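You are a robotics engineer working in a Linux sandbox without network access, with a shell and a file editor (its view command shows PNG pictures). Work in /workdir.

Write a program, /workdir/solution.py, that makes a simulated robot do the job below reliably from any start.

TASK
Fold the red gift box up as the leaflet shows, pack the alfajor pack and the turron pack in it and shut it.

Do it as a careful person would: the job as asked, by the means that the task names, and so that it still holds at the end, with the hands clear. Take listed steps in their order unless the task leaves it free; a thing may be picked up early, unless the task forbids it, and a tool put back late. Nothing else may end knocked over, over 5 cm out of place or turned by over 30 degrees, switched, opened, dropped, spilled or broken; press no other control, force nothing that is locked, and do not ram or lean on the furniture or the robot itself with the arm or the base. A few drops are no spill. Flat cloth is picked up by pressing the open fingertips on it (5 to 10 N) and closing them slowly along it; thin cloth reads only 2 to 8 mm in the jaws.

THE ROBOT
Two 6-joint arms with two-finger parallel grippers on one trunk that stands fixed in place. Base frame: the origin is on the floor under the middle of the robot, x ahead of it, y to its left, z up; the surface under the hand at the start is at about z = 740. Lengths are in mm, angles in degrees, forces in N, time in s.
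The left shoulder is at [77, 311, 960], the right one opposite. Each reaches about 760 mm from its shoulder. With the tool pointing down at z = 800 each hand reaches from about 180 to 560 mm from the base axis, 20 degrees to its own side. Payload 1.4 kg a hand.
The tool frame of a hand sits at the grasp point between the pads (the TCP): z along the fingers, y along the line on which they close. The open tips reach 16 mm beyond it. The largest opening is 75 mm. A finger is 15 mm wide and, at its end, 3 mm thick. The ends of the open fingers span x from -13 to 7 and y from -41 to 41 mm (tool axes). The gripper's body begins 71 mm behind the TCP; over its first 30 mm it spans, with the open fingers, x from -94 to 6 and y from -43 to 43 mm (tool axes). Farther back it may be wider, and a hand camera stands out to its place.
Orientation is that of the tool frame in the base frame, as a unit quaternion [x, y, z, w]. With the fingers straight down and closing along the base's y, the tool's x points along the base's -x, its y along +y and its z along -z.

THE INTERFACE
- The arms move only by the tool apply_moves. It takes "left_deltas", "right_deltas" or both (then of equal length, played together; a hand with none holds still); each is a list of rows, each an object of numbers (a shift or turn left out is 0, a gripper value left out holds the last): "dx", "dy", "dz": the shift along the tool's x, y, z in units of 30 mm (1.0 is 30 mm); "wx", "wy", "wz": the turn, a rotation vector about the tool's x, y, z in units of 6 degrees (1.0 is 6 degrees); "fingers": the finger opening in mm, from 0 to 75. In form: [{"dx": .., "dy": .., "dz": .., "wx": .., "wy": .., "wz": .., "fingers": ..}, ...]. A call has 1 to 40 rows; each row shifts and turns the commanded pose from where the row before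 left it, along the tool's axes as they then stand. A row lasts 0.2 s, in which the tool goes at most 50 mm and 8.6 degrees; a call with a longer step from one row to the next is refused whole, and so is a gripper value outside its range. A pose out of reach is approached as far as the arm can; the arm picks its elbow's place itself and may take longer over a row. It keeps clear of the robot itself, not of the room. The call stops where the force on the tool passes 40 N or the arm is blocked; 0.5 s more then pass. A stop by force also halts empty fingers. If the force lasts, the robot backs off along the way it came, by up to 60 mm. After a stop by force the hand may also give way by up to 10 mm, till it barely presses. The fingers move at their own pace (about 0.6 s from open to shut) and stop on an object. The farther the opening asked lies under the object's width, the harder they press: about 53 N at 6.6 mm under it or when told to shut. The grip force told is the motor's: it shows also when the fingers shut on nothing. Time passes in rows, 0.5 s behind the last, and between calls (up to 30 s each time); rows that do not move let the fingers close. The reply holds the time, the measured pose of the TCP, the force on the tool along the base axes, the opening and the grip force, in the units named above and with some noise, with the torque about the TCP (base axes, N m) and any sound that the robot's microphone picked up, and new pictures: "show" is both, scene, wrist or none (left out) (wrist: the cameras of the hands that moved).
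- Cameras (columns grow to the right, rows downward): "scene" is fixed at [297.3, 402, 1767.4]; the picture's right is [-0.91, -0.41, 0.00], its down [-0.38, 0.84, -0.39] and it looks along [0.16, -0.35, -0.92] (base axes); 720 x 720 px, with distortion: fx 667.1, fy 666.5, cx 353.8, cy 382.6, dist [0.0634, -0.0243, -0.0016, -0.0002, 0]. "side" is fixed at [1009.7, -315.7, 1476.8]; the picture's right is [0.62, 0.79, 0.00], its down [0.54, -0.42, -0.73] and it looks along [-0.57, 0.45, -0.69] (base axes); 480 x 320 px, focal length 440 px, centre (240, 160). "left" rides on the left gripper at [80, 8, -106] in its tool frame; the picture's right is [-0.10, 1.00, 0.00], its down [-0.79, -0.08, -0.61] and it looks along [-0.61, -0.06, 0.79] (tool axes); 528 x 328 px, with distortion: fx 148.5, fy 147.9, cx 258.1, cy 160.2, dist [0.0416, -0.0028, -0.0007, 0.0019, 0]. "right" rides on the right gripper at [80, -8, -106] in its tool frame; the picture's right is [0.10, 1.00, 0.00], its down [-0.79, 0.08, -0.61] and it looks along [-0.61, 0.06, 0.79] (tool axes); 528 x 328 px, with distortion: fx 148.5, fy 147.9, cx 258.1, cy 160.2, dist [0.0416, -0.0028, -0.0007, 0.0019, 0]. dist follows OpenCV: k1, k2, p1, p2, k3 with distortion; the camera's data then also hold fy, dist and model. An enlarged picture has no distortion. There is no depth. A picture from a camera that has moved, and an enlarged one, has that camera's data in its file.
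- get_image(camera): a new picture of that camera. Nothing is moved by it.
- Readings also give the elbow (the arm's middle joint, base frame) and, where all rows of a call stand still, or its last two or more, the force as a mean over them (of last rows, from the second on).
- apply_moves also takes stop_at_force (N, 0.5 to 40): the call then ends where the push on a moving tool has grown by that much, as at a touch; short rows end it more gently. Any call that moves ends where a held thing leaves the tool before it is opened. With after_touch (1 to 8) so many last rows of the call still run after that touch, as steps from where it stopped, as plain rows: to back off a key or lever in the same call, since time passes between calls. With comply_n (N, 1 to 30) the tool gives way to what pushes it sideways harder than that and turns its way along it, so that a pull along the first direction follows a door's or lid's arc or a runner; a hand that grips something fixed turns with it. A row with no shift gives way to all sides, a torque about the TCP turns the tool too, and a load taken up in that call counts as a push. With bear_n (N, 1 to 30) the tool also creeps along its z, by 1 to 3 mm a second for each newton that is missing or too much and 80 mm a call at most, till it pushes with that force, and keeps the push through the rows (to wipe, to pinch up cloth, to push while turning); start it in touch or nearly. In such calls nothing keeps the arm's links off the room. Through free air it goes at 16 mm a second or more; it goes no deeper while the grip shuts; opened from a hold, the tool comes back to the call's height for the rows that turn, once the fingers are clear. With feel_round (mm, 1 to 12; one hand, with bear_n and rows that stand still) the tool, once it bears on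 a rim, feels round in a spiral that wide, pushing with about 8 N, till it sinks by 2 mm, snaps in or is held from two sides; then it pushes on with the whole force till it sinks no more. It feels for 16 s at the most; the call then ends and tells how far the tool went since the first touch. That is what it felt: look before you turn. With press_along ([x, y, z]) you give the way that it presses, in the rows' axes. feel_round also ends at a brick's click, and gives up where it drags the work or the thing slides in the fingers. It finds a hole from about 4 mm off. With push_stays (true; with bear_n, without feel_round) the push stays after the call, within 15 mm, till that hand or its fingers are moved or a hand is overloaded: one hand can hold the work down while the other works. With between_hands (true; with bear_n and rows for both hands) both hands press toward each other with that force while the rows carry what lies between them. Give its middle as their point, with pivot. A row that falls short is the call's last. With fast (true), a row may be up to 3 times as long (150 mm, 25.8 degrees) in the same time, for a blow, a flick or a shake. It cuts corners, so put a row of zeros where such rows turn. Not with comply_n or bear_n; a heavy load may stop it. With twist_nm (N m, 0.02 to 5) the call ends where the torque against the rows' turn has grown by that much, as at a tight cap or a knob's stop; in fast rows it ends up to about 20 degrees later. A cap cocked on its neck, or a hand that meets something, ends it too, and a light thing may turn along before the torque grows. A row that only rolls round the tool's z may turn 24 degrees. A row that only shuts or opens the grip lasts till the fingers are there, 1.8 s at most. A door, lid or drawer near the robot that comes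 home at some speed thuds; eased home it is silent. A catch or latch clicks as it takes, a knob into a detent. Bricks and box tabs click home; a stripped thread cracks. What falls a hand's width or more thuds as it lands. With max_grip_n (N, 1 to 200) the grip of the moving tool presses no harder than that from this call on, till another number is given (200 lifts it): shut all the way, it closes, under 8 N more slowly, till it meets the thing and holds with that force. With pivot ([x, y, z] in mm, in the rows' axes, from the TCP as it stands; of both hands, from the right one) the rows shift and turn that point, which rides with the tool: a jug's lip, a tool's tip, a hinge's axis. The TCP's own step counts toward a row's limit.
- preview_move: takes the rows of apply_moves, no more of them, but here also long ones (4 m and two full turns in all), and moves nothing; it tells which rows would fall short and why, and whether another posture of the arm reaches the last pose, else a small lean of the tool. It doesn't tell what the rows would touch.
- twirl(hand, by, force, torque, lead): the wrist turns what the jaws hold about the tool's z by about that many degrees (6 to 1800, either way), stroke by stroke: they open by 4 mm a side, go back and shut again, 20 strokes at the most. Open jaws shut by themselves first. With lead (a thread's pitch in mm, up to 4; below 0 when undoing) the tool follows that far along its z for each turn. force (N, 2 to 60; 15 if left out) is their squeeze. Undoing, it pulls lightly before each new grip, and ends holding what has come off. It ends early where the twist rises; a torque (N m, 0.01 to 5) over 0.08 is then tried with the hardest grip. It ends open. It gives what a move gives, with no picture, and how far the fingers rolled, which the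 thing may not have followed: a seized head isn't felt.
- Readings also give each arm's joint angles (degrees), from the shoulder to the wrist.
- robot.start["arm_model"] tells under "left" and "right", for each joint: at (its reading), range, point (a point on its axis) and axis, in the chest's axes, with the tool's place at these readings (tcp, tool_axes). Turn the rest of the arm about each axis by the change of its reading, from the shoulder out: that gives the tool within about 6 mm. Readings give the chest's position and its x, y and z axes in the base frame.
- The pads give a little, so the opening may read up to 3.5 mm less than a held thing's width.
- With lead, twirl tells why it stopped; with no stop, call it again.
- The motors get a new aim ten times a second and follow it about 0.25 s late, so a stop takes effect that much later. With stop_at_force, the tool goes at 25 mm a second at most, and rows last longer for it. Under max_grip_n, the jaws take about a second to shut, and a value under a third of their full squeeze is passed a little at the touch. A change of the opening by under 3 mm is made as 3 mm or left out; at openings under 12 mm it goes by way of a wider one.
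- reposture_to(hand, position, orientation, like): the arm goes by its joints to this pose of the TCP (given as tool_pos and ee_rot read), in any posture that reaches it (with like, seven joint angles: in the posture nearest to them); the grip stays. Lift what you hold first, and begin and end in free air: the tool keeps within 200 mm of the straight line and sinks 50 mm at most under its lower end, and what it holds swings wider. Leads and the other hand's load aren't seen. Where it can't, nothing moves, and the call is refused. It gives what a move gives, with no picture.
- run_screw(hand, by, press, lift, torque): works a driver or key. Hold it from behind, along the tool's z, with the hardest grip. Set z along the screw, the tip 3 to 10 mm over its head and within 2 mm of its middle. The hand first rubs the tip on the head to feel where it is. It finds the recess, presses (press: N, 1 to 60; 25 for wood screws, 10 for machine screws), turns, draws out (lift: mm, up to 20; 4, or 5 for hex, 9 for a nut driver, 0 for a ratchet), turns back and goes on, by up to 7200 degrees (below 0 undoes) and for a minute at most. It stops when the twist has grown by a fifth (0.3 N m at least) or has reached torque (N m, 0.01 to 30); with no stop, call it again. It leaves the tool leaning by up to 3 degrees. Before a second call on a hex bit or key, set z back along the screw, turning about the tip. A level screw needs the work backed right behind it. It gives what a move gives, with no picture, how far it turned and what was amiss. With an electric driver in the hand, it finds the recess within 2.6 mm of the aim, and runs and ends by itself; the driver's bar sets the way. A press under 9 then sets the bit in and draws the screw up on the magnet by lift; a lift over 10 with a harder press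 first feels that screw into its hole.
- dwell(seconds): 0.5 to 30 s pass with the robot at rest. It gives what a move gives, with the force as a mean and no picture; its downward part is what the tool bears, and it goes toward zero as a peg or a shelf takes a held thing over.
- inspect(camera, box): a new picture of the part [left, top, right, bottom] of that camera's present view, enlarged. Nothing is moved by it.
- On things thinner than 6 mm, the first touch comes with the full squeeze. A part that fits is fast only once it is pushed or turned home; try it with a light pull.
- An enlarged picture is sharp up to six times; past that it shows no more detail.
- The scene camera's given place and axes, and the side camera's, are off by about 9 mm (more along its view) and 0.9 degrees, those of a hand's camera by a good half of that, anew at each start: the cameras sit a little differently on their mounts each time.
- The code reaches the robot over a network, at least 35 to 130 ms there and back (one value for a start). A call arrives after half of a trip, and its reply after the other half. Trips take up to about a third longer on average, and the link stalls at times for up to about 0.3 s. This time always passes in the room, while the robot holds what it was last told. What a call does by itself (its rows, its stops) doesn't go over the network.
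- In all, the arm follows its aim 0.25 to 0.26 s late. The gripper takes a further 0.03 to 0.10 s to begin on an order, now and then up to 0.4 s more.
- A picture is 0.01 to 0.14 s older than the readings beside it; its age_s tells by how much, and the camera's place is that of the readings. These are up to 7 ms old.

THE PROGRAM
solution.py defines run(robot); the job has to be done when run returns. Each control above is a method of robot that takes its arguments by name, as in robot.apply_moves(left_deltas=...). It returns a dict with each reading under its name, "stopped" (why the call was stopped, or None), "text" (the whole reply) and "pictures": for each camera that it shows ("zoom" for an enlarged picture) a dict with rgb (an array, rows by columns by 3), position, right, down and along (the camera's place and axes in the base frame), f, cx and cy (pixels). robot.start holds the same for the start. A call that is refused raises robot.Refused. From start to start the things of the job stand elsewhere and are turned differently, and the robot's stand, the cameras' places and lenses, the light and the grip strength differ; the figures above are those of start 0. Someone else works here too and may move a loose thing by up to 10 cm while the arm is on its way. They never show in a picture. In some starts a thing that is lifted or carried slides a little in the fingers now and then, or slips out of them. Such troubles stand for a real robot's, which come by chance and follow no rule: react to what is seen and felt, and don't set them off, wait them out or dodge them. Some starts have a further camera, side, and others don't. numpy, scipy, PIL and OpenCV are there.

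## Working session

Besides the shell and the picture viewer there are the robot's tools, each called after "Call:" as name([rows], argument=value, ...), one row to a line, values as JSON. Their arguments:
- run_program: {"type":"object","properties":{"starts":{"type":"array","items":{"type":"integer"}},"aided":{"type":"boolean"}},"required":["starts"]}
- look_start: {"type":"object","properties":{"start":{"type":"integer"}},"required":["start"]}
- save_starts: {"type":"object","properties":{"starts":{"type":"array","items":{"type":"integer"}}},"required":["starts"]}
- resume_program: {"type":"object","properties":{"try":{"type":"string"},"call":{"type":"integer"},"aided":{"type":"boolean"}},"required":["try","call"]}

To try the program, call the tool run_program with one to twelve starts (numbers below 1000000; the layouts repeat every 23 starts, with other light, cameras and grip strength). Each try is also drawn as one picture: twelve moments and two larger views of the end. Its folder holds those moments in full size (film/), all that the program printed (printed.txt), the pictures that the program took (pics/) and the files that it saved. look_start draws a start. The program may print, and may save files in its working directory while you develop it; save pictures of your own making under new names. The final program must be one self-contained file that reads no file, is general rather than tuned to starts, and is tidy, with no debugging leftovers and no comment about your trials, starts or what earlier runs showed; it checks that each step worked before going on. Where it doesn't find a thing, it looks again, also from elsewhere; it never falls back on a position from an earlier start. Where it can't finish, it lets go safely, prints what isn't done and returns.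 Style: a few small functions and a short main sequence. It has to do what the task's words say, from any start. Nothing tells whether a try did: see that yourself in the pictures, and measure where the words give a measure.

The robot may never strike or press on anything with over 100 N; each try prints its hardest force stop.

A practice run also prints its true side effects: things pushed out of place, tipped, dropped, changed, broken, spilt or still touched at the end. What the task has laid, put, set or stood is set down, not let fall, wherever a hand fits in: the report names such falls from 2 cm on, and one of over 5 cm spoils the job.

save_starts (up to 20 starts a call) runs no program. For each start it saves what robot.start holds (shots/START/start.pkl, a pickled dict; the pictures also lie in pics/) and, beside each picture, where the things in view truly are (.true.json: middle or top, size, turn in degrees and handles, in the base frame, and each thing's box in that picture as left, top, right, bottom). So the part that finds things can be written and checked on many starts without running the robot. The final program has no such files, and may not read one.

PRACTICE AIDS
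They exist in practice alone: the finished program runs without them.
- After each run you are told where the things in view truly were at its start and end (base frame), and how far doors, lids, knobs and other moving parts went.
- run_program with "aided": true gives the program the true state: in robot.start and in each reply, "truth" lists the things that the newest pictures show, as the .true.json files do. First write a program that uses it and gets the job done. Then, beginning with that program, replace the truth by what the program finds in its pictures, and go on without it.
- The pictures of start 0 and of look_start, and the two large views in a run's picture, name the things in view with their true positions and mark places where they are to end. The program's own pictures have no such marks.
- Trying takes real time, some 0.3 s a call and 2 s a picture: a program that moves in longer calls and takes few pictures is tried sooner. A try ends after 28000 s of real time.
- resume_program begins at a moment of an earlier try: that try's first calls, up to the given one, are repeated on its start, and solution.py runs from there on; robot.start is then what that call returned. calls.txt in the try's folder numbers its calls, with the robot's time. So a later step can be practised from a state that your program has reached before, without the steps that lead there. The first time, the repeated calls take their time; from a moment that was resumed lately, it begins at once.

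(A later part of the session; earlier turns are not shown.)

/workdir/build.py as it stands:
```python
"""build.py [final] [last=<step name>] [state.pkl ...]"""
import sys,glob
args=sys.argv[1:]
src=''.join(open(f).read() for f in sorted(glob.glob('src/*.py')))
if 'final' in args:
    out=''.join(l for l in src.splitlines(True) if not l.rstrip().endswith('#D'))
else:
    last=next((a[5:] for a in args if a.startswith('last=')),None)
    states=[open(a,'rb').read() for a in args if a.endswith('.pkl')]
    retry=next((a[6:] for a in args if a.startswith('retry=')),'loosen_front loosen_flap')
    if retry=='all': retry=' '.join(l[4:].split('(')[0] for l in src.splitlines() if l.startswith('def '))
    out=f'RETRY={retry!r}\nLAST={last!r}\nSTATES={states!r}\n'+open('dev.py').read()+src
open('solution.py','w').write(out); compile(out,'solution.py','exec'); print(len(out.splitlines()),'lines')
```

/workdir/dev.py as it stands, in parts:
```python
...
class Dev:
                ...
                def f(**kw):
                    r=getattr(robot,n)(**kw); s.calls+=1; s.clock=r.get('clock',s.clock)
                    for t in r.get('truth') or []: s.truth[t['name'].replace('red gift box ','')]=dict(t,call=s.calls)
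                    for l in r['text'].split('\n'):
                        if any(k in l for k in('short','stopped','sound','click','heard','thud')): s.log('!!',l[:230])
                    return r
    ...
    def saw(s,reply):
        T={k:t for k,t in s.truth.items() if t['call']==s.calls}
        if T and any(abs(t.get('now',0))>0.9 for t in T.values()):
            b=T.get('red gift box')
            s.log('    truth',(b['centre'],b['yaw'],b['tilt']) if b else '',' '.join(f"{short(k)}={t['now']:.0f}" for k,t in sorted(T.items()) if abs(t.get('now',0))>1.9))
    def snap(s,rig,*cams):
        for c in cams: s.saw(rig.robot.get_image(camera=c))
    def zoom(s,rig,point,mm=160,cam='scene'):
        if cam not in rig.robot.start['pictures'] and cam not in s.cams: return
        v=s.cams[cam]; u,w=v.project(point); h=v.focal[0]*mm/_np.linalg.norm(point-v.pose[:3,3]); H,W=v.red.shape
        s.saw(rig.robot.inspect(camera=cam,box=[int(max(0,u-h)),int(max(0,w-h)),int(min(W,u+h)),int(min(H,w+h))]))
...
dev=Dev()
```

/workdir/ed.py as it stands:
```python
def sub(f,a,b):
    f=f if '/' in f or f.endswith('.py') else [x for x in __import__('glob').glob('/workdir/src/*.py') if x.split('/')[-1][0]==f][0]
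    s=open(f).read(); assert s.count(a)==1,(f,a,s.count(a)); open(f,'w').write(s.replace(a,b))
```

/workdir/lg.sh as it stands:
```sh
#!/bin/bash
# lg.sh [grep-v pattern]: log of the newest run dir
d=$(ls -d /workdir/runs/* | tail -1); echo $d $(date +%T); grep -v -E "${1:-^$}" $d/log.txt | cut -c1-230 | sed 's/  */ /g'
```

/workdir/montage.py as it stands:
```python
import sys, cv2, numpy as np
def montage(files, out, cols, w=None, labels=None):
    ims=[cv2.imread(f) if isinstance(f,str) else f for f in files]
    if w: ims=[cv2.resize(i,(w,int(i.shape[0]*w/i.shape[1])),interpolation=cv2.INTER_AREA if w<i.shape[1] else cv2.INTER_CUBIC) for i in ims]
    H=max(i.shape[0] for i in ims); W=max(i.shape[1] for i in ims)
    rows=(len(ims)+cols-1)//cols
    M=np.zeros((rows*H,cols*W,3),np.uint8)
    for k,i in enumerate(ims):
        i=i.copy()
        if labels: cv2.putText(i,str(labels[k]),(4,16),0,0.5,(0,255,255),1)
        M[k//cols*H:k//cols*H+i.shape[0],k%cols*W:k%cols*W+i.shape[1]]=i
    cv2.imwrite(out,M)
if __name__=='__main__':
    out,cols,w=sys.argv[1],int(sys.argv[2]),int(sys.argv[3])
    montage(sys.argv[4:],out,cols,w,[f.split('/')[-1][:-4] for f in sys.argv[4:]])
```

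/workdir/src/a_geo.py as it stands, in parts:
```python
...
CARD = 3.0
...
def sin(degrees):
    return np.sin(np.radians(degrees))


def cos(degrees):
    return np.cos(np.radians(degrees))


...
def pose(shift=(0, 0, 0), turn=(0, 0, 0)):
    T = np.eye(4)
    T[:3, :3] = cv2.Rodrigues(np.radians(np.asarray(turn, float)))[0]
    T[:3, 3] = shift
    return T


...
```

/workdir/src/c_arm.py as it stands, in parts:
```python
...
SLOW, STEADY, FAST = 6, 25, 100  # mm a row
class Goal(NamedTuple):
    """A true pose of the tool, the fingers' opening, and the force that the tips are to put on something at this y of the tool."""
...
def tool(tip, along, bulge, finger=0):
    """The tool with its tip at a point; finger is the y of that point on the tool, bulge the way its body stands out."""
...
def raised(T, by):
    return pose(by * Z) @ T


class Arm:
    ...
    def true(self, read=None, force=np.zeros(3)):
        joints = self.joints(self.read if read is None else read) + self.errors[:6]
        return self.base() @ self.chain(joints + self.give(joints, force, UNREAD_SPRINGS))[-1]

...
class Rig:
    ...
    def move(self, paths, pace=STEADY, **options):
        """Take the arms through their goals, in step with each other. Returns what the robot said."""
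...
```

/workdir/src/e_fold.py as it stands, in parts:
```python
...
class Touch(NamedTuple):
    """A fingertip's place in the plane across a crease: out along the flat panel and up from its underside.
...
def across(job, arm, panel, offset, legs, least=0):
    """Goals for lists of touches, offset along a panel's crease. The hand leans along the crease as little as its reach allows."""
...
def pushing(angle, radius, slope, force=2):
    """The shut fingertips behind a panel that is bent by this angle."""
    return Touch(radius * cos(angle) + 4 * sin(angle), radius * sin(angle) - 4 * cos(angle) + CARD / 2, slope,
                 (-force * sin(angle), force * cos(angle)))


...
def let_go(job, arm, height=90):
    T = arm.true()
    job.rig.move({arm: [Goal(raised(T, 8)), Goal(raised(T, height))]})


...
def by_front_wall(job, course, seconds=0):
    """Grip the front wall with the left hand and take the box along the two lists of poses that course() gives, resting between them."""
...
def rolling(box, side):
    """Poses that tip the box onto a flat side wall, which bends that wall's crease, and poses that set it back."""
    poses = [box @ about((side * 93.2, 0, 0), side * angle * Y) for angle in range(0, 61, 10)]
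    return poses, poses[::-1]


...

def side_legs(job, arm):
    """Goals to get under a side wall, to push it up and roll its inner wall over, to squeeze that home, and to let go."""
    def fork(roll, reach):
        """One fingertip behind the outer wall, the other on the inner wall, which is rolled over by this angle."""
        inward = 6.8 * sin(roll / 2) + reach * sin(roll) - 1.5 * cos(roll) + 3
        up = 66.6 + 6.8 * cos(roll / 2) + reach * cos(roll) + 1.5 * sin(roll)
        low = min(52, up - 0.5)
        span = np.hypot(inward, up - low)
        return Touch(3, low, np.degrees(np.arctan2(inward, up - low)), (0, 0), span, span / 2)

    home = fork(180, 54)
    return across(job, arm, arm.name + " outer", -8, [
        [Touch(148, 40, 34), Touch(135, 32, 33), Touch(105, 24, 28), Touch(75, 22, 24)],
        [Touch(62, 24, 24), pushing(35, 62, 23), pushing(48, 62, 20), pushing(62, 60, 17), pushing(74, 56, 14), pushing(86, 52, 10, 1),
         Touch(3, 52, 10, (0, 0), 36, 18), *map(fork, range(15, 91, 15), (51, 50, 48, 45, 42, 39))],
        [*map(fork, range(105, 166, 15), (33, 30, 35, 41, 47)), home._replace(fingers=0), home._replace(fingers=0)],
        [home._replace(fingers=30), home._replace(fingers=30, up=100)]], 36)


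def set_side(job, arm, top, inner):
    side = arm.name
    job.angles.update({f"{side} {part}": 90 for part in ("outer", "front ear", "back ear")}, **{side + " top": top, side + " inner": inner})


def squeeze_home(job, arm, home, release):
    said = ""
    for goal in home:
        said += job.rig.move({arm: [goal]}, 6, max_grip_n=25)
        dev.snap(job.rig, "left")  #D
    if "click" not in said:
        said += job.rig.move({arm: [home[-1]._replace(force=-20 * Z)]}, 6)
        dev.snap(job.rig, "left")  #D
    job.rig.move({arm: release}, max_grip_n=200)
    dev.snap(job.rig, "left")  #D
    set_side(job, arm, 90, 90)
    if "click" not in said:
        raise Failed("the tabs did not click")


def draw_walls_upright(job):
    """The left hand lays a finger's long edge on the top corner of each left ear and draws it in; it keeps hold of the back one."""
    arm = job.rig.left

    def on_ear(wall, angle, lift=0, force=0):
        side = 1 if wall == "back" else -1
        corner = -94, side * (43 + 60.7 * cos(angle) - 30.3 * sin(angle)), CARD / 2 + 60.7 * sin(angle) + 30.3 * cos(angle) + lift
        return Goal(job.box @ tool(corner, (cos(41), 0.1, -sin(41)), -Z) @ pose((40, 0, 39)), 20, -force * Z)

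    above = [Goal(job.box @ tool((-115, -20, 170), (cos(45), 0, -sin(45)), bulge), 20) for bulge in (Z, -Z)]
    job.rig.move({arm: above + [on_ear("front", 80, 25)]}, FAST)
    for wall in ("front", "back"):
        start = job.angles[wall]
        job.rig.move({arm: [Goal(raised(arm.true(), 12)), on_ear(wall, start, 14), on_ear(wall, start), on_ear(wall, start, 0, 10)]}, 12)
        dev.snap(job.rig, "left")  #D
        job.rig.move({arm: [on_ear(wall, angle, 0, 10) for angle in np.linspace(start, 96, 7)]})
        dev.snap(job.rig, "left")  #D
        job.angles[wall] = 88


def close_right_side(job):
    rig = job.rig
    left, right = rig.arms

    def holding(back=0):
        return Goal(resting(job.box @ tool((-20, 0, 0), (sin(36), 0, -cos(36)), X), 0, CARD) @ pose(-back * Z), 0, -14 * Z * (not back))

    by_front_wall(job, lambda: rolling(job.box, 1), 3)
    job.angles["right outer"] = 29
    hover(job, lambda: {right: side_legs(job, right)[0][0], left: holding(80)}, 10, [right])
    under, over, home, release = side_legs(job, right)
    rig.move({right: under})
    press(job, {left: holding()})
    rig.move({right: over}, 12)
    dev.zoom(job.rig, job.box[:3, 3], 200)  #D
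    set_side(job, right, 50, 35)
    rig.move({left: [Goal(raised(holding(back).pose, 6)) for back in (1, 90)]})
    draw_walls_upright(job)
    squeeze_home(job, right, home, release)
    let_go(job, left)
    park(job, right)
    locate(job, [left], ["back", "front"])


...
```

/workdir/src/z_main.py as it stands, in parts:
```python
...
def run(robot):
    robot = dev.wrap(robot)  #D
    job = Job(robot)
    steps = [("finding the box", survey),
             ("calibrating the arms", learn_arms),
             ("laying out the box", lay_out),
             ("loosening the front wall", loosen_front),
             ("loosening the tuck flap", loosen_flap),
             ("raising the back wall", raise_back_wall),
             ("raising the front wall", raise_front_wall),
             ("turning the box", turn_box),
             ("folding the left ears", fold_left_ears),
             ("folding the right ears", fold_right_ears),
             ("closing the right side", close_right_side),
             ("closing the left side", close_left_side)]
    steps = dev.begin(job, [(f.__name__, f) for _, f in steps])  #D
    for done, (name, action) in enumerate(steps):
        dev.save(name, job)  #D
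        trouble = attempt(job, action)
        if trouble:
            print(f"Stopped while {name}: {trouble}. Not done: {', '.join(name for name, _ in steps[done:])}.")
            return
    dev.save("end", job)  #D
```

Call:
resume_program(try="028_start6", call=169, aided=true)

```text
start 6: the program ran to its end; ended at 315 s after 41 calls; force stops 1, the hardest at 43 N; side effects: sweet box right side is still touched; sweet box right inner is still touched; sweet box left back ear is still touched; picture: runs/038_start6/film.png
truly, at the start (base frame, mm): red gift box middle [442.0, 113.0, 741.0], turned -122.0 degrees; alfajor pack middle [537.0, -306.0, 758.0], turned 93.0 degrees; red gift box inside top [445.0, 111.0, 743.0], turned -122.0 degrees; turron pack middle [447.0, -311.0, 758.0], turned 93.0 degrees; red gift box left front ear middle [427.0, 260.0, 741.0], turned to -0.0 degrees (shut 90.0, open 0.0); sweets board middle [492.0, -308.0, 744.0], turned 93.0 degrees; red gift box front wall middle [365.0, 161.0, 741.0], turned to 0.0 degrees (shut 90.0, open 0.0); red gift box left inner wall middle [546.0, 281.0, 741.0], turned to 0.0 degrees (shut 90.0, open 0.0); red gift box left wall top middle [528.0, 251.0, 741.0], turned to 0.0 degrees (shut 90.0, open 0.0); red gift box left outer wall middle [509.0, 220.0, 741.0], turned to -0.0 degrees (shut 90.0, open 0.0)
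truly, at the end (base frame, mm): red gift box middle [433.0, 141.0, 741.0], turned -73.0 degrees; alfajor pack middle [537.0, -306.0, 758.0], turned 93.0 degrees; red gift box inside top [437.0, 142.0, 743.0], turned -73.0 degrees; turron pack middle [447.0, -311.0, 758.0], turned 93.0 degrees; red gift box right wall top middle [460.0, 53.0, 810.0], turned to 20.4 degrees (shut 90.0, open 0.0); red gift box right inner wall middle [452.0, 78.0, 794.0], turned to 106.9 degrees (shut 90.0, open 0.0); red gift box right outer wall middle [461.0, 52.0, 774.0], turned to 89.8 degrees (shut 90.0, open 0.0); red gift box right front ear middle [424.0, 44.0, 776.0], turned to 89.5 degrees (shut 90.0, open 0.0); red gift box right back ear middle [504.0, 68.0, 780.0], turned to 90.3 degrees (shut 90.0, open 0.0); red gift box left back ear middle [450.0, 248.0, 780.0], turned to 72.5 degrees (shut 90.0, open 0.0); red gift box back wall middle [501.0, 162.0, 772.0], turned to 68.1 degrees (shut 90.0, open 0.0); red gift box left front ear middle [369.0, 222.0, 776.0], turned to 75.4 degrees (shut 90.0, open 0.0); red gift box lid middle [534.0, 172.0, 855.0], turned to -0.5 degrees (shut 90.0, open 0.0); red gift box front wall middle [373.0, 122.0, 773.0], turned to 82.7 degrees (shut 90.0, open 0.0); red gift box left lid wing middle [503.0, 273.0, 855.0], turned to 0.3 degrees (shut 90.0, open 0.0); red gift box left outer wall middle [397.0, 261.0, 742.0], turned to 0.4 degrees (shut 90.0, open 0.0)
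truly, parts that move: red gift box left front ear turns from 90 (shut) to 0 (open) degrees: -0 at the start, -0 to 79 on the way, 75.4 at the end; red gift box front wall turns from 90 (shut) to 0 (open) degrees: 0 at the start, 0 to 92.3 on the way, 82.7 at the end; red gift box left inner wall turns from 90 (shut) to 0 (open) degrees: 0 at the start, 0 to 0.5 on the way, 0.5 at the end; red gift box left wall top turns from 90 (shut) to 0 (open) degrees: 0 at the start, -0.4 to 0 on the way, -0.4 at the end; red gift box left outer wall turns from 90 (shut) to 0 (open) degrees: -0 at the start, -0 to 0.4 on the way, 0.4 at the end; red gift box left back ear turns from 90 (shut) to 0 (open) degrees: 72.3 at the start, 70.2 to 73.8 on the way, 72.5 at the end; red gift box left lid wing turns from 90 (shut) to 0 (open) degrees: 0.3 at the start, 0.3 to 0.3 on the way, 0.3 at the end; red gift box back wall turns from 90 (shut) to 0 (open) degrees: 64.4 at the start, 64.3 to 68.1 on the way, 68.1 at the end
Stopped while close_right_side: a move was cut short: stopped in row 3 (right hand): the force on the tool passed its limit at 43 N (the readings are from after the stop); the commanded pose is now the measured one. Not done: close_right_side, close_left_side.
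```

```bash
cd /workdir && ./lg.sh | tail -n +24
```

```text
[187 293s] L tip [406.1 193.8 824.5] off [ 0.1 -0.1 -0.8] F [ 0.3 -0.7 -1. ] w 0.0
[188 296s] L tip [394.7 160. 835.8] off [-1.7 2.6 -0.6] F [-0.4 0.7 1.2] w 20.1
[189 298s] L tip [390.2 157.7 815.4] off [1.4 1.7 2.3] F [ 1.4 2.3 11. ] w 19.7
[190 298s] truth ([422.0, 134.0, 741.0], -77.0, 0) back=65 front=73 LBe=72 LFe=76 RBe=106 RFe=106 Rinner=20 Router=94 Rtop=51
[191 300s] L tip [412.8 160. 809.7] off [-0.4 -0.6 6.1] F [-2. 4.7 17.8] w 20.1
[192 300s] truth ([422.0, 134.0, 741.0], -77.0, 0) back=64 front=92 LBe=72 LFe=79 RBe=99 RFe=90 Rinner=21 Router=90 Rtop=57
[193 303s] L tip [459.7 170.4 816.4] off [-1.2 0.6 2.2] F [-1.4 0. 13.7] w 20.1
[194 303s] truth ([422.0, 134.0, 742.0], -77.0, 0) back=64 front=92 LBe=72 LFe=75 RBe=99 RFe=90 Rinner=21 Router=90 Rtop=57
[195 305s] L tip [448. 169.4 813.7] off [22. 6.3 10.2] F [ 5.2 2.8 14.5] w 20.7
[196 305s] truth ([422.0, 134.0, 741.0], -76.0, 0) back=66 front=92 LBe=70 LFe=75 RBe=99 RFe=90 Rinner=21 Router=90 Rtop=57
[197 307s] R tip [427.9 49.7 805.6] off [1.7 3.4 4.4] F [-2.3 -2.9 3.9] w 43.5
[198 307s] truth ([422.0, 134.0, 741.0], -76.0, 0) back=66 front=91 LBe=71 LFe=75 RBe=99 RFe=90 Rinner=40 Router=90 Rtop=52
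[199 308s] R tip [428.5 47.7 803.8] off [1.8 3.8 6.1] F [-2.2 -2. 4.1] w 36.4
[200 308s] truth ([422.0, 134.0, 741.0], -76.0, 0) back=67 front=91 LBe=72 LFe=75 RBe=96 RFe=90 Rinner=59 Router=90 Rtop=45
[201 309s] R tip [431.8 49. 798.9] off [ 5. 5.4 10.1] F [-2.5 -0.8 7.4] w 36.7
[202 309s] truth ([422.0, 134.0, 741.0], -76.0, 0) back=67 front=91 LBe=72 LFe=75 RBe=94 RFe=90 Rinner=80 Router=90 Rtop=36
[203 311s] R tip [435.1 46.8 797.5] off [ 8. 5. 20.6] F [-7.8 -5.8 21.9] w 32.3
[204 311s] truth ([422.0, 134.0, 741.0], -76.0, 0) back=67 front=91 LBe=72 LFe=75 RBe=93 RFe=90 Rinner=96 Router=90 Rtop=28
[205 312s] R tip [434.7 45.5 791.9] off [ 6.9 7.6 26.2] F [-13.8 -6.9 30.5] w 30.6
[206 312s] truth ([422.0, 134.0, 741.0], -76.0, 0) back=68 front=91 LBe=72 LFe=75 RBe=92 RFe=90 Rinner=104 Router=90 Rtop=23
[207 313s] R tip [448. 46.8 792.4] off [19. 14.9 36.5] F [-13.3 -8.9 34.3] w 29.6
[208 313s] truth ([428.0, 135.0, 741.0], -73.0, 0) back=68 front=91 LBe=74 LFe=75 RBe=92 RFe=90 Rinner=106 Router=90 Rtop=21
[209 314s] R tip [447.9 46.6 791.9] off [18.9 14.7 36. ] F [-13.1 -8.5 32.9] w 29.6
[210 314s] truth ([428.0, 135.0, 741.0], -73.0, 0) back=68 front=91 LBe=74 LFe=75 RBe=92 RFe=90 Rinner=107 Router=90 Rtop=20
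[211 315s] !! stopped in row 3 (right hand): the force on the tool passed its limit at 43 N (the readings are from after the stop); the commanded pose is now the measured one
[211 315s] R tip [452.9 50.5 795.2] off [23.9 18.6 39.3] F [-2.9 -3. 6.5] w 28.9
[211 315s] FAILED close_right_side a move was cut short: stopped in row 3 (right hand): the force on the tool passed its limit at 43 N (the readings are from after the stop); the commanded pose is now the measured one
```

```bash
cd /workdir && python3 - <<'E'
s=open('src/e_fold.py').read()
a=s.index('def draw_walls_upright'); b=s.index('def close_right_side')
s=s[:a]+'''def draw_upright(job, *walls):
    """The left hand lays a finger's long edge on the top corner of each wall's left ear and draws it in; it keeps hold of the last."""
    arm = job.rig.left

    def on_ear(wall, angle, lift=0, force=0):
        side = 1 if wall == "back" else -1
        corner = -94, side * (43 + 60.7 * cos(angle) - 30.3 * sin(angle)), CARD / 2 + 60.7 * sin(angle) + 30.3 * cos(angle) + lift
        return Goal(job.box @ tool(corner, (cos(41), 0.1, -sin(41)), -Z) @ pose((40, 0, 39)), 20, -force * Z)

    above = [Goal(job.box @ tool((-115, -20, 170), (cos(45), 0, -sin(45)), bulge), 20) for bulge in (Z, -Z)]
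    job.rig.move({arm: above + [on_ear("front", 80, 25)]}, FAST)
    for wall in walls:
        start = job.angles[wall]
        job.rig.move({arm: [Goal(raised(arm.true(), 12)), on_ear(wall, start, 14), on_ear(wall, start), on_ear(wall, start, 0, 10)]}, 12)
        dev.snap(job.rig, "left")  #D
        job.rig.move({arm: [on_ear(wall, angle, 0, 10) for angle in np.linspace(start, 96, 7)]})
        dev.snap(job.rig, "left")  #D
        job.angles[wall] = 80
    return above[::-1]


'''+s[b:]
s=s.replace('''    draw_walls_upright(job)
''','''    draw_upright(job, "front", "back")
''').replace('''    by_front_wall(job, lambda: rolling(job.box, 1), 3)
''','''    away = draw_upright(job, "back")
    let_go(job, left, 25)
    rig.move({left: away}, FAST)
    by_front_wall(job, lambda: rolling(job.box, 1), 3)
''')
open('src/e_fold.py','w').write(s)
E
python3 build.py runs/028_start6/state_close_right_side.pkl
```

```text
1145 lines
```

Call:
resume_program(try="028_start6", call=169, aided=true)

```text
start 6: the program ran to its end; ended at 332 s after 51 calls; force stops 0; side effects: sweet box left back ear is still touched; picture: runs/039_start6/film.png
truly, at the start (base frame, mm): red gift box middle [442.0, 113.0, 741.0], turned -122.0 degrees; alfajor pack middle [537.0, -306.0, 758.0], turned 93.0 degrees; red gift box inside top [445.0, 111.0, 743.0], turned -122.0 degrees; turron pack middle [447.0, -311.0, 758.0], turned 93.0 degrees; red gift box left front ear middle [427.0, 260.0, 741.0], turned to -0.0 degrees (shut 90.0, open 0.0); sweets board middle [492.0, -308.0, 744.0], turned 93.0 degrees; red gift box front wall middle [365.0, 161.0, 741.0], turned to 0.0 degrees (shut 90.0, open 0.0); red gift box left inner wall middle [546.0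, 281.0, 741.0], turned to 0.0 degrees (shut 90.0, open 0.0); red gift box left wall top middle [528.0, 251.0, 741.0], turned to 0.0 degrees (shut 90.0, open 0.0); red gift box left outer wall middle [509.0, 220.0, 741.0], turned to -0.0 degrees (shut 90.0, open 0.0)
truly, at the end (base frame, mm): red gift box middle [427.0, 137.0, 743.0], turned -75.0 degrees; alfajor pack middle [537.0, -306.0, 758.0], turned 93.0 degrees; red gift box inside top [431.0, 138.0, 745.0], turned -75.0 degrees; turron pack middle [447.0, -311.0, 758.0], turned 93.0 degrees; red gift box right wall top middle [452.0, 43.0, 812.0], turned to 47.1 degrees (shut 90.0, open 0.0); red gift box right inner wall middle [444.0, 74.0, 802.0], turned to 71.0 degrees (shut 90.0, open 0.0); red gift box left back ear middle [434.0, 238.0, 772.0], turned to 76.1 degrees (shut 90.0, open 0.0); red gift box right front ear middle [414.0, 40.0, 780.0], turned to 88.2 degrees (shut 90.0, open 0.0); red gift box back wall middle [483.0, 152.0, 776.0], turned to 91.6 degrees (shut 90.0, open 0.0); red gift box lid middle [481.0, 153.0, 865.0], turned to -0.3 degrees (shut 90.0, open 0.0); red gift box right lid wing middle [509.0, 51.0, 868.0], turned to -2.5 degrees (shut 90.0, open 0.0); red gift box right outer wall middle [452.0, 44.0, 777.0], turned to 83.9 degrees (shut 90.0, open 0.0); red gift box left front ear middle [365.0, 221.0, 776.0], turned to 75.2 degrees (shut 90.0, open 0.0); red gift box left lid wing middle [454.0, 256.0, 864.0], turned to 0.3 degrees (shut 90.0, open 0.0); red gift box right back ear middle [481.0, 58.0, 775.0], turned to 89.3 degrees (shut 90.0, open 0.0); red gift box front wall middle [365.0, 121.0, 775.0], turned to 81.3 degrees (shut 90.0, open 0.0)
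truly, parts that move: red gift box left front ear turns from 90 (shut) to 0 (open) degrees: -0 at the start, -0 to 78.6 on the way, 75.2 at the end; red gift box front wall turns from 90 (shut) to 0 (open) degrees: 0 at the start, 0 to 92.3 on the way, 81.3 at the end; red gift box left inner wall turns from 90 (shut) to 0 (open) degrees: 0 at the start, 0 to 0.4 on the way, 0.4 at the end; red gift box left wall top turns from 90 (shut) to 0 (open) degrees: 0 at the start, -0.4 to 0 on the way, -0.4 at the end; red gift box left outer wall turns from 90 (shut) to 0 (open) degrees: -0 at the start, -0 to 0.2 on the way, 0.1 at the end; red gift box left back ear turns from 90 (shut) to 0 (open) degrees: 72.3 at the start, 71.4 to 76.1 on the way, 76.1 at the end; red gift box left lid wing turns from 90 (shut) to 0 (open) degrees: 0.3 at the start, 0.3 to 0.3 on the way, 0.3 at the end; red gift box back wall turns from 90 (shut) to 0 (open) degrees: 64.4 at the start, 64.4 to 91.6 on the way, 91.6 at the end
Stopped while close_right_side: the tabs did not click. Not done: close_right_side, close_left_side.
```

```bash
cd /workdir && ./lg.sh
```

```text
/workdir/runs/039_start6 23:13:36
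[170 0s] === state before close_right_side call 170
[171 265s] L tip [392. 161.6 835.8] off [ 1.6 0.9 -0.6] F [-0.5 0.4 0.7] w 20.1
[172 268s] L tip [441.5 172.3 813.6] off [-0.9 1.9 0.8] F [-2.1 0.6 11.6] w 20.1
[173 268s] truth ([420.0, 137.0, 743.0], -78.0, 1) back=64 front=74 LBe=71 LFe=75 RBe=71 RFe=75
[174 270s] L tip [424.3 167.2 808.9] off [4.2 0.9 5.4] F [ 0.6 3.8 15.3] w 19.0
[175 270s] truth ([423.0, 137.0, 741.0], -77.0, 0) back=83 front=76 LBe=73 LFe=76 RBe=71 RFe=75
[176 271s] L tip [420.2 168.6 830. ] off [-1.9 1.3 -0.2] F [ 0.5 0.2 -0.8] w 20.1
[177 274s] L tip [372.9 234.5 910.8] off [-0. -0.4 0.8] F [ 1.3 0.4 -0.3] w 20.1
[178 275s] L tip [329.5 168.2 811. ] off [-2.9 1.1 -0. ] F [ 0.5 -0.6 -0.9] w 36.0
[179 275s] truth ([422.0, 137.0, 741.0], -77.0, 0) back=78 front=76 LBe=72 LFe=75 RBe=71 RFe=75
[179 275s] scene fit [417.2 124.7] -79.2 [234, 234] {'back': 76, 'front': 80}
[180 275s] truth ([422.0, 137.0, 741.0], -77.0, 0) back=78 front=76 LBe=72 LFe=75 RBe=71 RFe=75
[180 275s] hand fit [415.3 124.5] -78.6 129 {'back': 76, 'front': 77}
[181 278s] L tip [341.4 134.5 780.4] off [-2.7 -0.2 0.9] F [0.1 0.8 0.6] w 2.4
[182 281s] L tip [361.4 42.2 861.4] off [-1. -1.4 0.2] F [-1.1 0.6 0.4] w 2.4
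[183 281s] truth ([433.0, 90.0, 823.0], -75.0, 59) back=72 front=75 LBe=72 LFe=75 RBe=76 RFe=78 Router=57
[185 289s] L tip [285.4 167.1 821.6] off [-1.7 0.7 0.8] F [ 0.2 1.8 -0.4] w 29.6
[186 292s] R tip [ 457.5 -113.8 789.6] off [ 2.4 -0.3 -1.8] F [0.4 0.4 1.6] w 0.0
[186 292s] L tip [400.8 190.9 822.8] off [-1.2 0.7 1.6] F [ 1.9 0. -1.4] w 0.0
[187 292s] truth ([424.0, 136.0, 741.0], -76.0, 0) back=71 front=77 LBe=72 LFe=75 Router=28
[187 292s] scene fit [419.3 123.5] -78.2 [212, 208] {'back': 70, 'front': 82}
[188 292s] truth ([424.0, 136.0, 741.0], -76.0, 0) back=71 front=77 LBe=72 LFe=75 Router=28
[188 292s] hand fit [422.6 126.8] -78.6 153 {'back': 71, 'front': 75}
[189 294s] R tip [448.1 -39.7 761.1] off [-0. -0.1 -1.5] F [-0.5 0.1 0.8] w 0.0
[190 296s] L tip [416.1 147.8 753. ] off [-2.5 1.4 0.4] F [-0.2 0.3 0.5] w 0.0
[191 297s] L tip [417.4 148. 745.6] off [-1.2 1.6 -0.9] F [ 0.1 0.8 16.3] w 0.0
[191 297s] drop left 1.6
[192 304s] R tip [429.5 56.8 808.9] off [0.3 2.9 3.2] F [-2.3 -3.2 2.5] w 51.0
[193 304s] truth ([424.0, 137.0, 741.0], -76.0, 0) back=68 front=73 LBe=72 LFe=75 RBe=109 RFe=107 Rinner=24 Router=95 Rtop=50
[194 306s] L tip [406.6 199.9 825.1] off [-1.5 1.6 -0.2] F [ 1.7 -0.2 -0.1] w 0.0
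[195 309s] L tip [398. 163. 835.8] off [-0.8 1.3 -0.6] F [-0.3 -0.2 0.3] w 20.1
[196 311s] L tip [394.8 162. 815.6] off [2.1 1.6 2.7] F [ 0.6 2.4 14.2] w 19.7
[197 311s] truth ([424.0, 138.0, 741.0], -76.0, 0) back=68 front=75 LBe=72 LFe=76 RBe=107 RFe=105 Rinner=22 Router=94 Rtop=52
[198 313s] L tip [414.7 165.2 809.3] off [-1. 0.1 5.8] F [-1.6 4.5 16.2] w 20.1
[199 313s] truth ([424.0, 138.0, 741.0], -76.0, 0) back=68 front=92 LBe=72 LFe=79 RBe=100 RFe=90 Rinner=23 Router=90 Rtop=56
[200 316s] L tip [454.4 173.7 815.6] off [-0.8 0.7 2. ] F [-3.3 1.4 12.5] w 20.1
[201 316s] truth ([425.0, 138.0, 742.0], -76.0, 0) back=68 front=85 LBe=72 LFe=75 RBe=100 RFe=90 Rinner=22 Router=90 Rtop=57
[202 318s] L tip [427.8 167.6 810.6] off [-0.7 -0.1 7. ] F [-4.5 3. 17.1] w 19.7
[203 318s] truth ([425.0, 138.0, 741.0], -76.0, 0) back=91 front=85 LBe=74 LFe=75 RBe=90 RFe=90 Rinner=22 Router=90 Rtop=57
[204 319s] R tip [432.7 54.2 805.7] off [2.9 3.3 4.5] F [ 0.2 -0.5 2.6] w 43.2
[205 319s] truth ([425.0, 138.0, 741.0], -76.0, 0) back=91 front=84 LBe=74 LFe=75 RBe=90 RFe=90 Rinner=25 Router=90 Rtop=67
[206 320s] R tip [432.9 51. 802.7] off [2.6 2.6 5. ] F [-1.8 -2.6 4.6] w 35.7
[207 320s] truth ([424.0, 138.0, 741.0], -76.0, 0) back=91 front=83 LBe=74 LFe=75 RBe=90 RFe=90 Rinner=34 Router=90 Rtop=70
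[208 322s] R tip [434.8 52.2 794.8] off [4.5 4. 6. ] F [-0.4 -0.2 3.1] w 35.7
[209 322s] truth ([424.0, 138.0, 741.0], -76.0, 0) back=91 front=83 LBe=75 LFe=75 RBe=90 RFe=90 Rinner=50 Router=90 Rtop=70
[210 323s] R tip [437.3 49.3 783.7] off [6.6 3. 6.8] F [1.5 0. 3.5] w 28.9
[211 323s] truth ([424.0, 138.0, 741.0], -76.0, 0) back=91 front=83 LBe=75 LFe=75 RBe=90 RFe=90 Rinner=74 Router=90 Rtop=72
[212 325s] R tip [436.7 45.3 772.4] off [5.2 2.9 6.7] F [0.4 0. 3.1] w 23.1
[213 325s] truth ([425.0, 138.0, 741.0], -76.0, 0) back=91 front=82 LBe=75 LFe=75 RBe=90 RFe=89 Rinner=87 Router=89 Rtop=74
[214 326s] R tip [438.8 39. 766.4] off [ 6.1 2.5 10.5] F [-2.9 -2.4 10.1] w 10.2
[215 326s] truth ([425.0, 138.0, 741.0], -76.0, 0) back=91 front=82 LBe=75 LFe=75 RBe=90 RFe=90 Rinner=109 Router=90 Rtop=69
[216 327s] R tip [439. 38.8 766.6] off [ 6.2 2.3 10.7] F [-2.9 -1.6 9.7] w 8.8
[217 327s] truth ([425.0, 138.0, 741.0], -76.0, 0) back=91 front=83 LBe=75 LFe=75 RBe=90 RFe=90 Rinner=111 Router=90 Rtop=69
[218 330s] R tip [436.3 36.4 760.2] off [ 3.6 -0.1 4.3] F [-5.6 -1.4 27.7] w 8.8
[219 330s] truth ([425.0, 138.0, 741.0], -76.0, 0) back=91 front=83 LBe=75 LFe=75 RBe=90 RFe=90 Rinner=110 Router=90 Rtop=70
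[220 332s] R tip [431. 37.2 840.7] off [-1.8 0.7 -3. ] F [-0.7 1.3 -0.7] w 29.9
[221 332s] truth ([427.0, 137.0, 743.0], -75.0, 1) back=92 front=81 LBe=76 LFe=75 RBe=89 RFe=88 Rinner=71 Rwing=-2 Router=84 Rtop=47
[221 332s] FAILED close_right_side the tabs did not click
```

```bash
cd /workdir && python3 - <<'E'
s=open('src/e_fold.py').read()
a=s.index('def side_legs'); b=s.index('def set_side')
s=s[:a]+'''def side_legs(job, arm):
    """Goals to get under a side wall, to push it up and roll its inner wall over, to squeeze that home, and to let go."""
    def fork(top, roll, reach, force=0):
        """One fingertip behind the outer wall, the other on the inner wall; that and the narrow top are rolled over by these angles."""
        inward = 6.8 * sin(top) + reach * sin(roll) - 1.5 * cos(roll) + 3
        up = 66.6 + 6.8 * cos(top) + reach * cos(roll) + 1.5 * sin(roll)
        low = min(52, up - 0.5)
        span = np.hypot(inward, up - low)
        return Touch(3, low, np.degrees(np.arctan2(inward, up - low)), (0, -force), span, span / 2)

    home = fork(90, 180, 45)._replace(fingers=0)
    return across(job, arm, arm.name + " outer", -8, [
        [Touch(148, 40, 34), Touch(135, 32, 33), Touch(105, 24, 28), Touch(75, 22, 24)],
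        [Touch(62, 24, 24), pushing(35, 62, 23), pushing(48, 62, 20), pushing(62, 60, 17), pushing(74, 56, 14), pushing(86, 52, 10, 1),
         Touch(3, 52, 10, (0, 0), 36, 18), *(fork(roll / 2, roll, 57 - roll / 4) for roll in range(15, 91, 15))],
        [fork(70, 90, 22, 2), fork(90, 100, 13, 4), fork(105, 118, 13, 5), fork(105, 138, 20, 4), fork(100, 155, 32, 3), fork(95, 168, 42), home, home],
        [home._replace(fingers=30), home._replace(fingers=30, up=100)]], 36)


'''+s[b:]
s=s.replace('''    draw_upright(job, "front", "back")
    squeeze_home(job, right, home, release)
''','''    draw_upright(job, "front", "back")


def lock_right_side(job):
    rig = job.rig
    left, right = rig.arms
    under, over, home, release = side_legs(job, right)
    squeeze_home(job, right, home, release)
''')
s=s.replace('''        said += job.rig.move({arm: [goal]}, 6, max_grip_n=25)
        dev.snap(job.rig, "left")  #D
''','''        said += job.rig.move({arm: [goal]}, 6, max_grip_n=25)
        dev.saw(job.rig.robot.inspect(camera="left", box=[200, 20, 340, 130]))  #D
''')
open('src/e_fold.py','w').write(s)
from ed import sub
sub('z','''             ("closing the left side"''','''             ("locking the right side", lock_right_side),
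             ("closing the left side"''')
E
python3 build.py runs/028_start6/state_close_right_side.pkl
```

```text
1152 lines
```

Call:
resume_program(try="028_start6", call=169, aided=true)

```text
start 6: the program ran to its end; ended at 332 s after 53 calls; force stops 0; side effects: sweet box left back ear is still touched; picture: runs/040_start6/film.png
truly, at the start (base frame, mm): red gift box middle [442.0, 113.0, 741.0], turned -122.0 degrees; alfajor pack middle [537.0, -306.0, 758.0], turned 93.0 degrees; red gift box inside top [445.0, 111.0, 743.0], turned -122.0 degrees; turron pack middle [447.0, -311.0, 758.0], turned 93.0 degrees; red gift box left front ear middle [427.0, 260.0, 741.0], turned to -0.0 degrees (shut 90.0, open 0.0); sweets board middle [492.0, -308.0, 744.0], turned 93.0 degrees; red gift box front wall middle [365.0, 161.0, 741.0], turned to 0.0 degrees (shut 90.0, open 0.0); red gift box left inner wall middle [546.0, 281.0, 741.0], turned to 0.0 degrees (shut 90.0, open 0.0); red gift box left wall top middle [528.0, 251.0, 741.0], turned to 0.0 degrees (shut 90.0, open 0.0); red gift box left outer wall middle [509.0, 220.0, 741.0], turned to -0.0 degrees (shut 90.0, open 0.0)
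truly, at the end (base frame, mm): red gift box middle [432.0, 133.0, 745.0], turned -74.0 degrees; alfajor pack middle [537.0, -306.0, 758.0], turned 93.0 degrees; red gift box inside top [435.0, 134.0, 746.0], turned -74.0 degrees; turron pack middle [447.0, -311.0, 758.0], turned 93.0 degrees; red gift box right inner wall middle [459.0, 36.0, 824.0], turned to 41.3 degrees (shut 90.0, open 0.0); red gift box left back ear middle [436.0, 237.0, 772.0], turned to 73.9 degrees (shut 90.0, open 0.0); red gift box right wall top middle [467.0, 9.0, 804.0], turned to 52.3 degrees (shut 90.0, open 0.0); red gift box right front ear middle [419.0, 32.0, 783.0], turned to 78.8 degrees (shut 90.0, open 0.0); red gift box back wall middle [487.0, 150.0, 777.0], turned to 91.9 degrees (shut 90.0, open 0.0); red gift box lid middle [484.0, 152.0, 867.0], turned to -0.3 degrees (shut 90.0, open 0.0); red gift box right lid wing middle [513.0, 50.0, 871.0], turned to -1.4 degrees (shut 90.0, open 0.0); red gift box left front ear middle [366.0, 217.0, 777.0], turned to 74.3 degrees (shut 90.0, open 0.0); red gift box left lid wing middle [455.0, 254.0, 864.0], turned to 0.3 degrees (shut 90.0, open 0.0); red gift box right outer wall middle [462.0, 25.0, 774.0], turned to 52.9 degrees (shut 90.0, open 0.0); red gift box right back ear middle [486.0, 56.0, 778.0], turned to 88.3 degrees (shut 90.0, open 0.0); red gift box front wall middle [369.0, 117.0, 776.0], turned to 78.9 degrees (shut 90.0, open 0.0)
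truly, parts that move: red gift box left front ear turns from 90 (shut) to 0 (open) degrees: -0 at the start, -0 to 77 on the way, 74.3 at the end; red gift box front wall turns from 90 (shut) to 0 (open) degrees: 0 at the start, 0 to 92.3 on the way, 78.9 at the end; red gift box left inner wall turns from 90 (shut) to 0 (open) degrees: 0 at the start, 0 to 0.4 on the way, 0.4 at the end; red gift box left wall top turns from 90 (shut) to 0 (open) degrees: 0 at the start, -0.4 to 0 on the way, -0.4 at the end; red gift box left outer wall turns from 90 (shut) to 0 (open) degrees: -0 at the start, -0 to 0.5 on the way, 0.1 at the end; red gift box left back ear turns from 90 (shut) to 0 (open) degrees: 72.3 at the start, 70.5 to 73.9 on the way, 73.9 at the end; red gift box left lid wing turns from 90 (shut) to 0 (open) degrees: 0.3 at the start, 0.3 to 0.3 on the way, 0.3 at the end; red gift box back wall turns from 90 (shut) to 0 (open) degrees: 64.4 at the start, 64.4 to 91.9 on the way, 91.9 at the end
Stopped while lock_right_side: the tabs did not click. Not done: lock_right_side, close_left_side.
```

```bash
cd /workdir && ./lg.sh | tail -n +31
```

```text
[194 305s] L tip [410.2 197.6 824.8] off [-1. 1.9 -0.6] F [ 0.7 0.9 -1. ] w 0.0
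[195 308s] L tip [402. 159. 836.1] off [-0.5 0.2 -0.3] F [0.4 1.1 0.5] w 20.1
[196 310s] L tip [398.5 158.3 816. ] off [2.1 0.8 3.1] F [ 1.9 3.1 12.3] w 19.7
[197 310s] truth ([428.0, 136.0, 741.0], -75.0, 0) back=68 front=75 LBe=71 LFe=75 RBe=106 RFe=103 Rinner=19 Router=94 Rtop=52
[198 312s] L tip [417.7 161.7 809.9] off [-1.6 -0.8 6.3] F [-2. 2.1 16.8] w 20.1
[199 312s] truth ([428.0, 136.0, 741.0], -75.0, 0) back=68 front=92 LBe=71 LFe=77 RBe=100 RFe=90 Rinner=19 Router=90 Rtop=58
[200 315s] L tip [458.1 171.2 816. ] off [-0.6 0. 2.5] F [-2.3 1.3 13.4] w 20.1
[201 315s] truth ([428.0, 136.0, 741.0], -75.0, 0) back=68 front=87 LBe=70 LFe=74 RBe=100 RFe=90 Rinner=19 Router=90 Rtop=57
[202 317s] L tip [431.7 164.2 811.7] off [-0.3 -1.1 8.2] F [-4.3 3.9 18.9] w 19.7
[203 317s] truth ([428.0, 136.0, 741.0], -75.0, 0) back=91 front=85 LBe=72 LFe=74 RBe=90 RFe=90 Rinner=18 Router=90 Rtop=58
[203 317s] === state before lock_right_side call 203
[204 318s] R tip [439.5 45.8 807.9] off [3.1 1.8 3.6] F [0. 0.3 2.1] w 37.1
[205 318s] truth ([428.0, 136.0, 741.0], -75.0, 0) back=91 front=84 LBe=72 LFe=74 RBe=90 RFe=90 Rinner=16 Router=90 Rtop=62
[206 319s] R tip [439.9 42.2 805.1] off [2.6 2.3 3.2] F [-0.9 -0.9 4.8] w 26.9
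[207 319s] truth ([428.0, 136.0, 741.0], -75.0, 0) back=91 front=83 LBe=73 LFe=74 RBe=90 RFe=90 Rinner=21 Router=90 Rtop=68
[208 321s] R tip [439.9 41.4 802.2] off [2.5 2.1 2.8] F [-1.4 -2.6 7. ] w 23.1
[209 321s] truth ([428.0, 136.0, 741.0], -75.0, 0) back=91 front=84 LBe=73 LFe=74 RBe=90 RFe=90 Rinner=21 Router=90 Rtop=85
[210 322s] R tip [441.5 45.5 798.4] off [4.3 5. 4.1] F [1.2 0.9 5.4] w 23.1
[211 322s] truth ([428.0, 136.0, 741.0], -75.0, 0) back=91 front=84 LBe=73 LFe=74 RBe=90 RFe=90 Rinner=38 Router=90 Rtop=92
[212 324s] R tip [442.2 45.5 785.5] off [5. 4.8 5.2] F [-0.2 1. 4.3] w 23.1
[213 324s] truth ([428.0, 136.0, 741.0], -75.0, 0) back=91 front=85 LBe=73 LFe=74 RBe=90 RFe=90 Rinner=55 Router=90 Rtop=94
[214 325s] R tip [443.7 43.4 777.8] off [6. 4.9 9.3] F [-1.5 -0.3 4.9] w 19.7
[215 325s] truth ([428.0, 136.0, 741.0], -75.0, 0) back=91 front=85 LBe=73 LFe=74 RBe=90 RFe=90 Rinner=66 Router=90 Rtop=94
[216 326s] R tip [445.8 40.9 778.6] off [ 7.3 6.6 13.8] F [-3.6 -2.2 12.1] w 17.3
[217 326s] truth ([428.0, 136.0, 741.0], -75.0, 0) back=91 front=84 LBe=73 LFe=74 RBe=90 RFe=89 Rinner=73 Router=89 Rtop=91
[218 327s] R tip [445.7 40.8 778.2] off [ 7.1 6.6 13.4] F [-3.5 -1.8 11.1] w 17.3
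[219 327s] truth ([428.0, 136.0, 741.0], -75.0, 0) back=91 front=84 LBe=73 LFe=74 RBe=90 RFe=89 Rinner=74 Router=89 Rtop=91
[220 330s] R tip [442.4 38. 771.4] off [3.8 3.7 6.5] F [-6.4 -4.3 29.5] w 17.0
[221 330s] truth ([428.0, 136.0, 741.0], -75.0, 0) back=91 front=84 LBe=74 LFe=74 RBe=90 RFe=89 Rinner=74 Router=89 Rtop=90
[222 332s] R tip [435.8 36. 842.2] off [-2.7 1.8 -1.6] F [1.2 1.4 0.1] w 30.3
[223 332s] truth ([432.0, 133.0, 745.0], -74.0, 2) back=92 front=79 LBe=74 LFe=74 RBe=88 RFe=79 Rinner=41 Router=53 Rtop=52
[223 332s] FAILED lock_right_side the tabs did not click
```

```bash
cd /workdir && python3 - <<'E'
import cv2,glob,numpy as np
from montage import montage
fs=sorted(glob.glob('runs/040_start6/pics/*zoom.png'))[-5:]
print(fs,[cv2.imread(f).shape for f in fs])
ims=[cv2.imread(f) for f in fs[:4]]
ims=[cv2.LUT(i,(255*(np.arange(256)/255)**0.6).astype('uint8')) for i in ims]
montage(ims,'v/m.png',2,w=700,labels=[f[-12:] for f in fs])
E
```

```text
['runs/040_start6/pics/250_zoom.png', 'runs/040_start6/pics/252_zoom.png', 'runs/040_start6/pics/255_zoom.png', 'runs/040_start6/pics/257_zoom.png', 'runs/040_start6/pics/259_zoom.png'] [(328, 528, 3), (328, 528, 3), (328, 528, 3), (328, 528, 3), (328, 528, 3)]
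```

View /workdir/v/m.png

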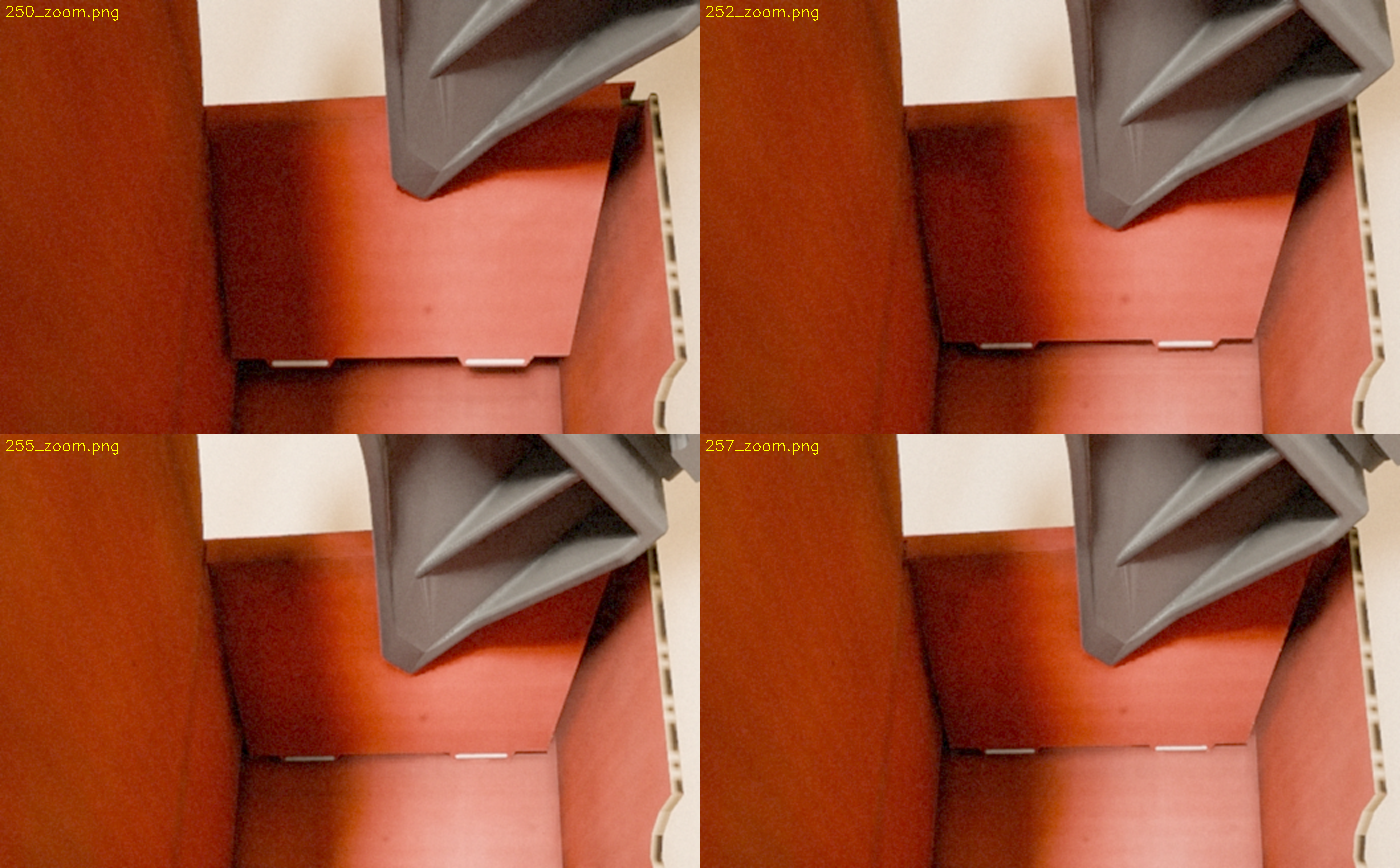

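```bash
cd /workdir && python3 - <<'E'
from ed import sub
sub('e','home = fork(90, 180, 45)._replace(fingers=0)','home = fork(90, 180, 50)._replace(fingers=0)')
sub('e','fork(100, 155, 32, 3), fork(95, 168, 42), home, home],','fork(100, 152, 34, 3), fork(95, 156, 54, 3), home, home],')
sub('e','''    if "click" not in said:
        said += job.rig.move({arm: [home[-1]._replace(force=-20 * Z)]}, 6)
        dev.snap(job.rig, "left")  #D
''','''    for grip, goal in ((4, home[-1]), (4, Goal(raised(home[-1].pose, -8), 0, -6 * Z)), (2, Goal(raised(home[-1].pose, -8), 0, -6 * Z)), (25, home[-1]._replace(fingers=13))):
        if "click" not in said:
            said += job.rig.move({arm: [goal, goal, goal]}, 3, max_grip_n=grip)
            dev.saw(job.rig.robot.inspect(camera="left", box=[200, 20, 340, 130]))  #D
''')
E
python3 build.py runs/040_start6/state_lock_right_side.pkl
```

```text
1153 lines
```

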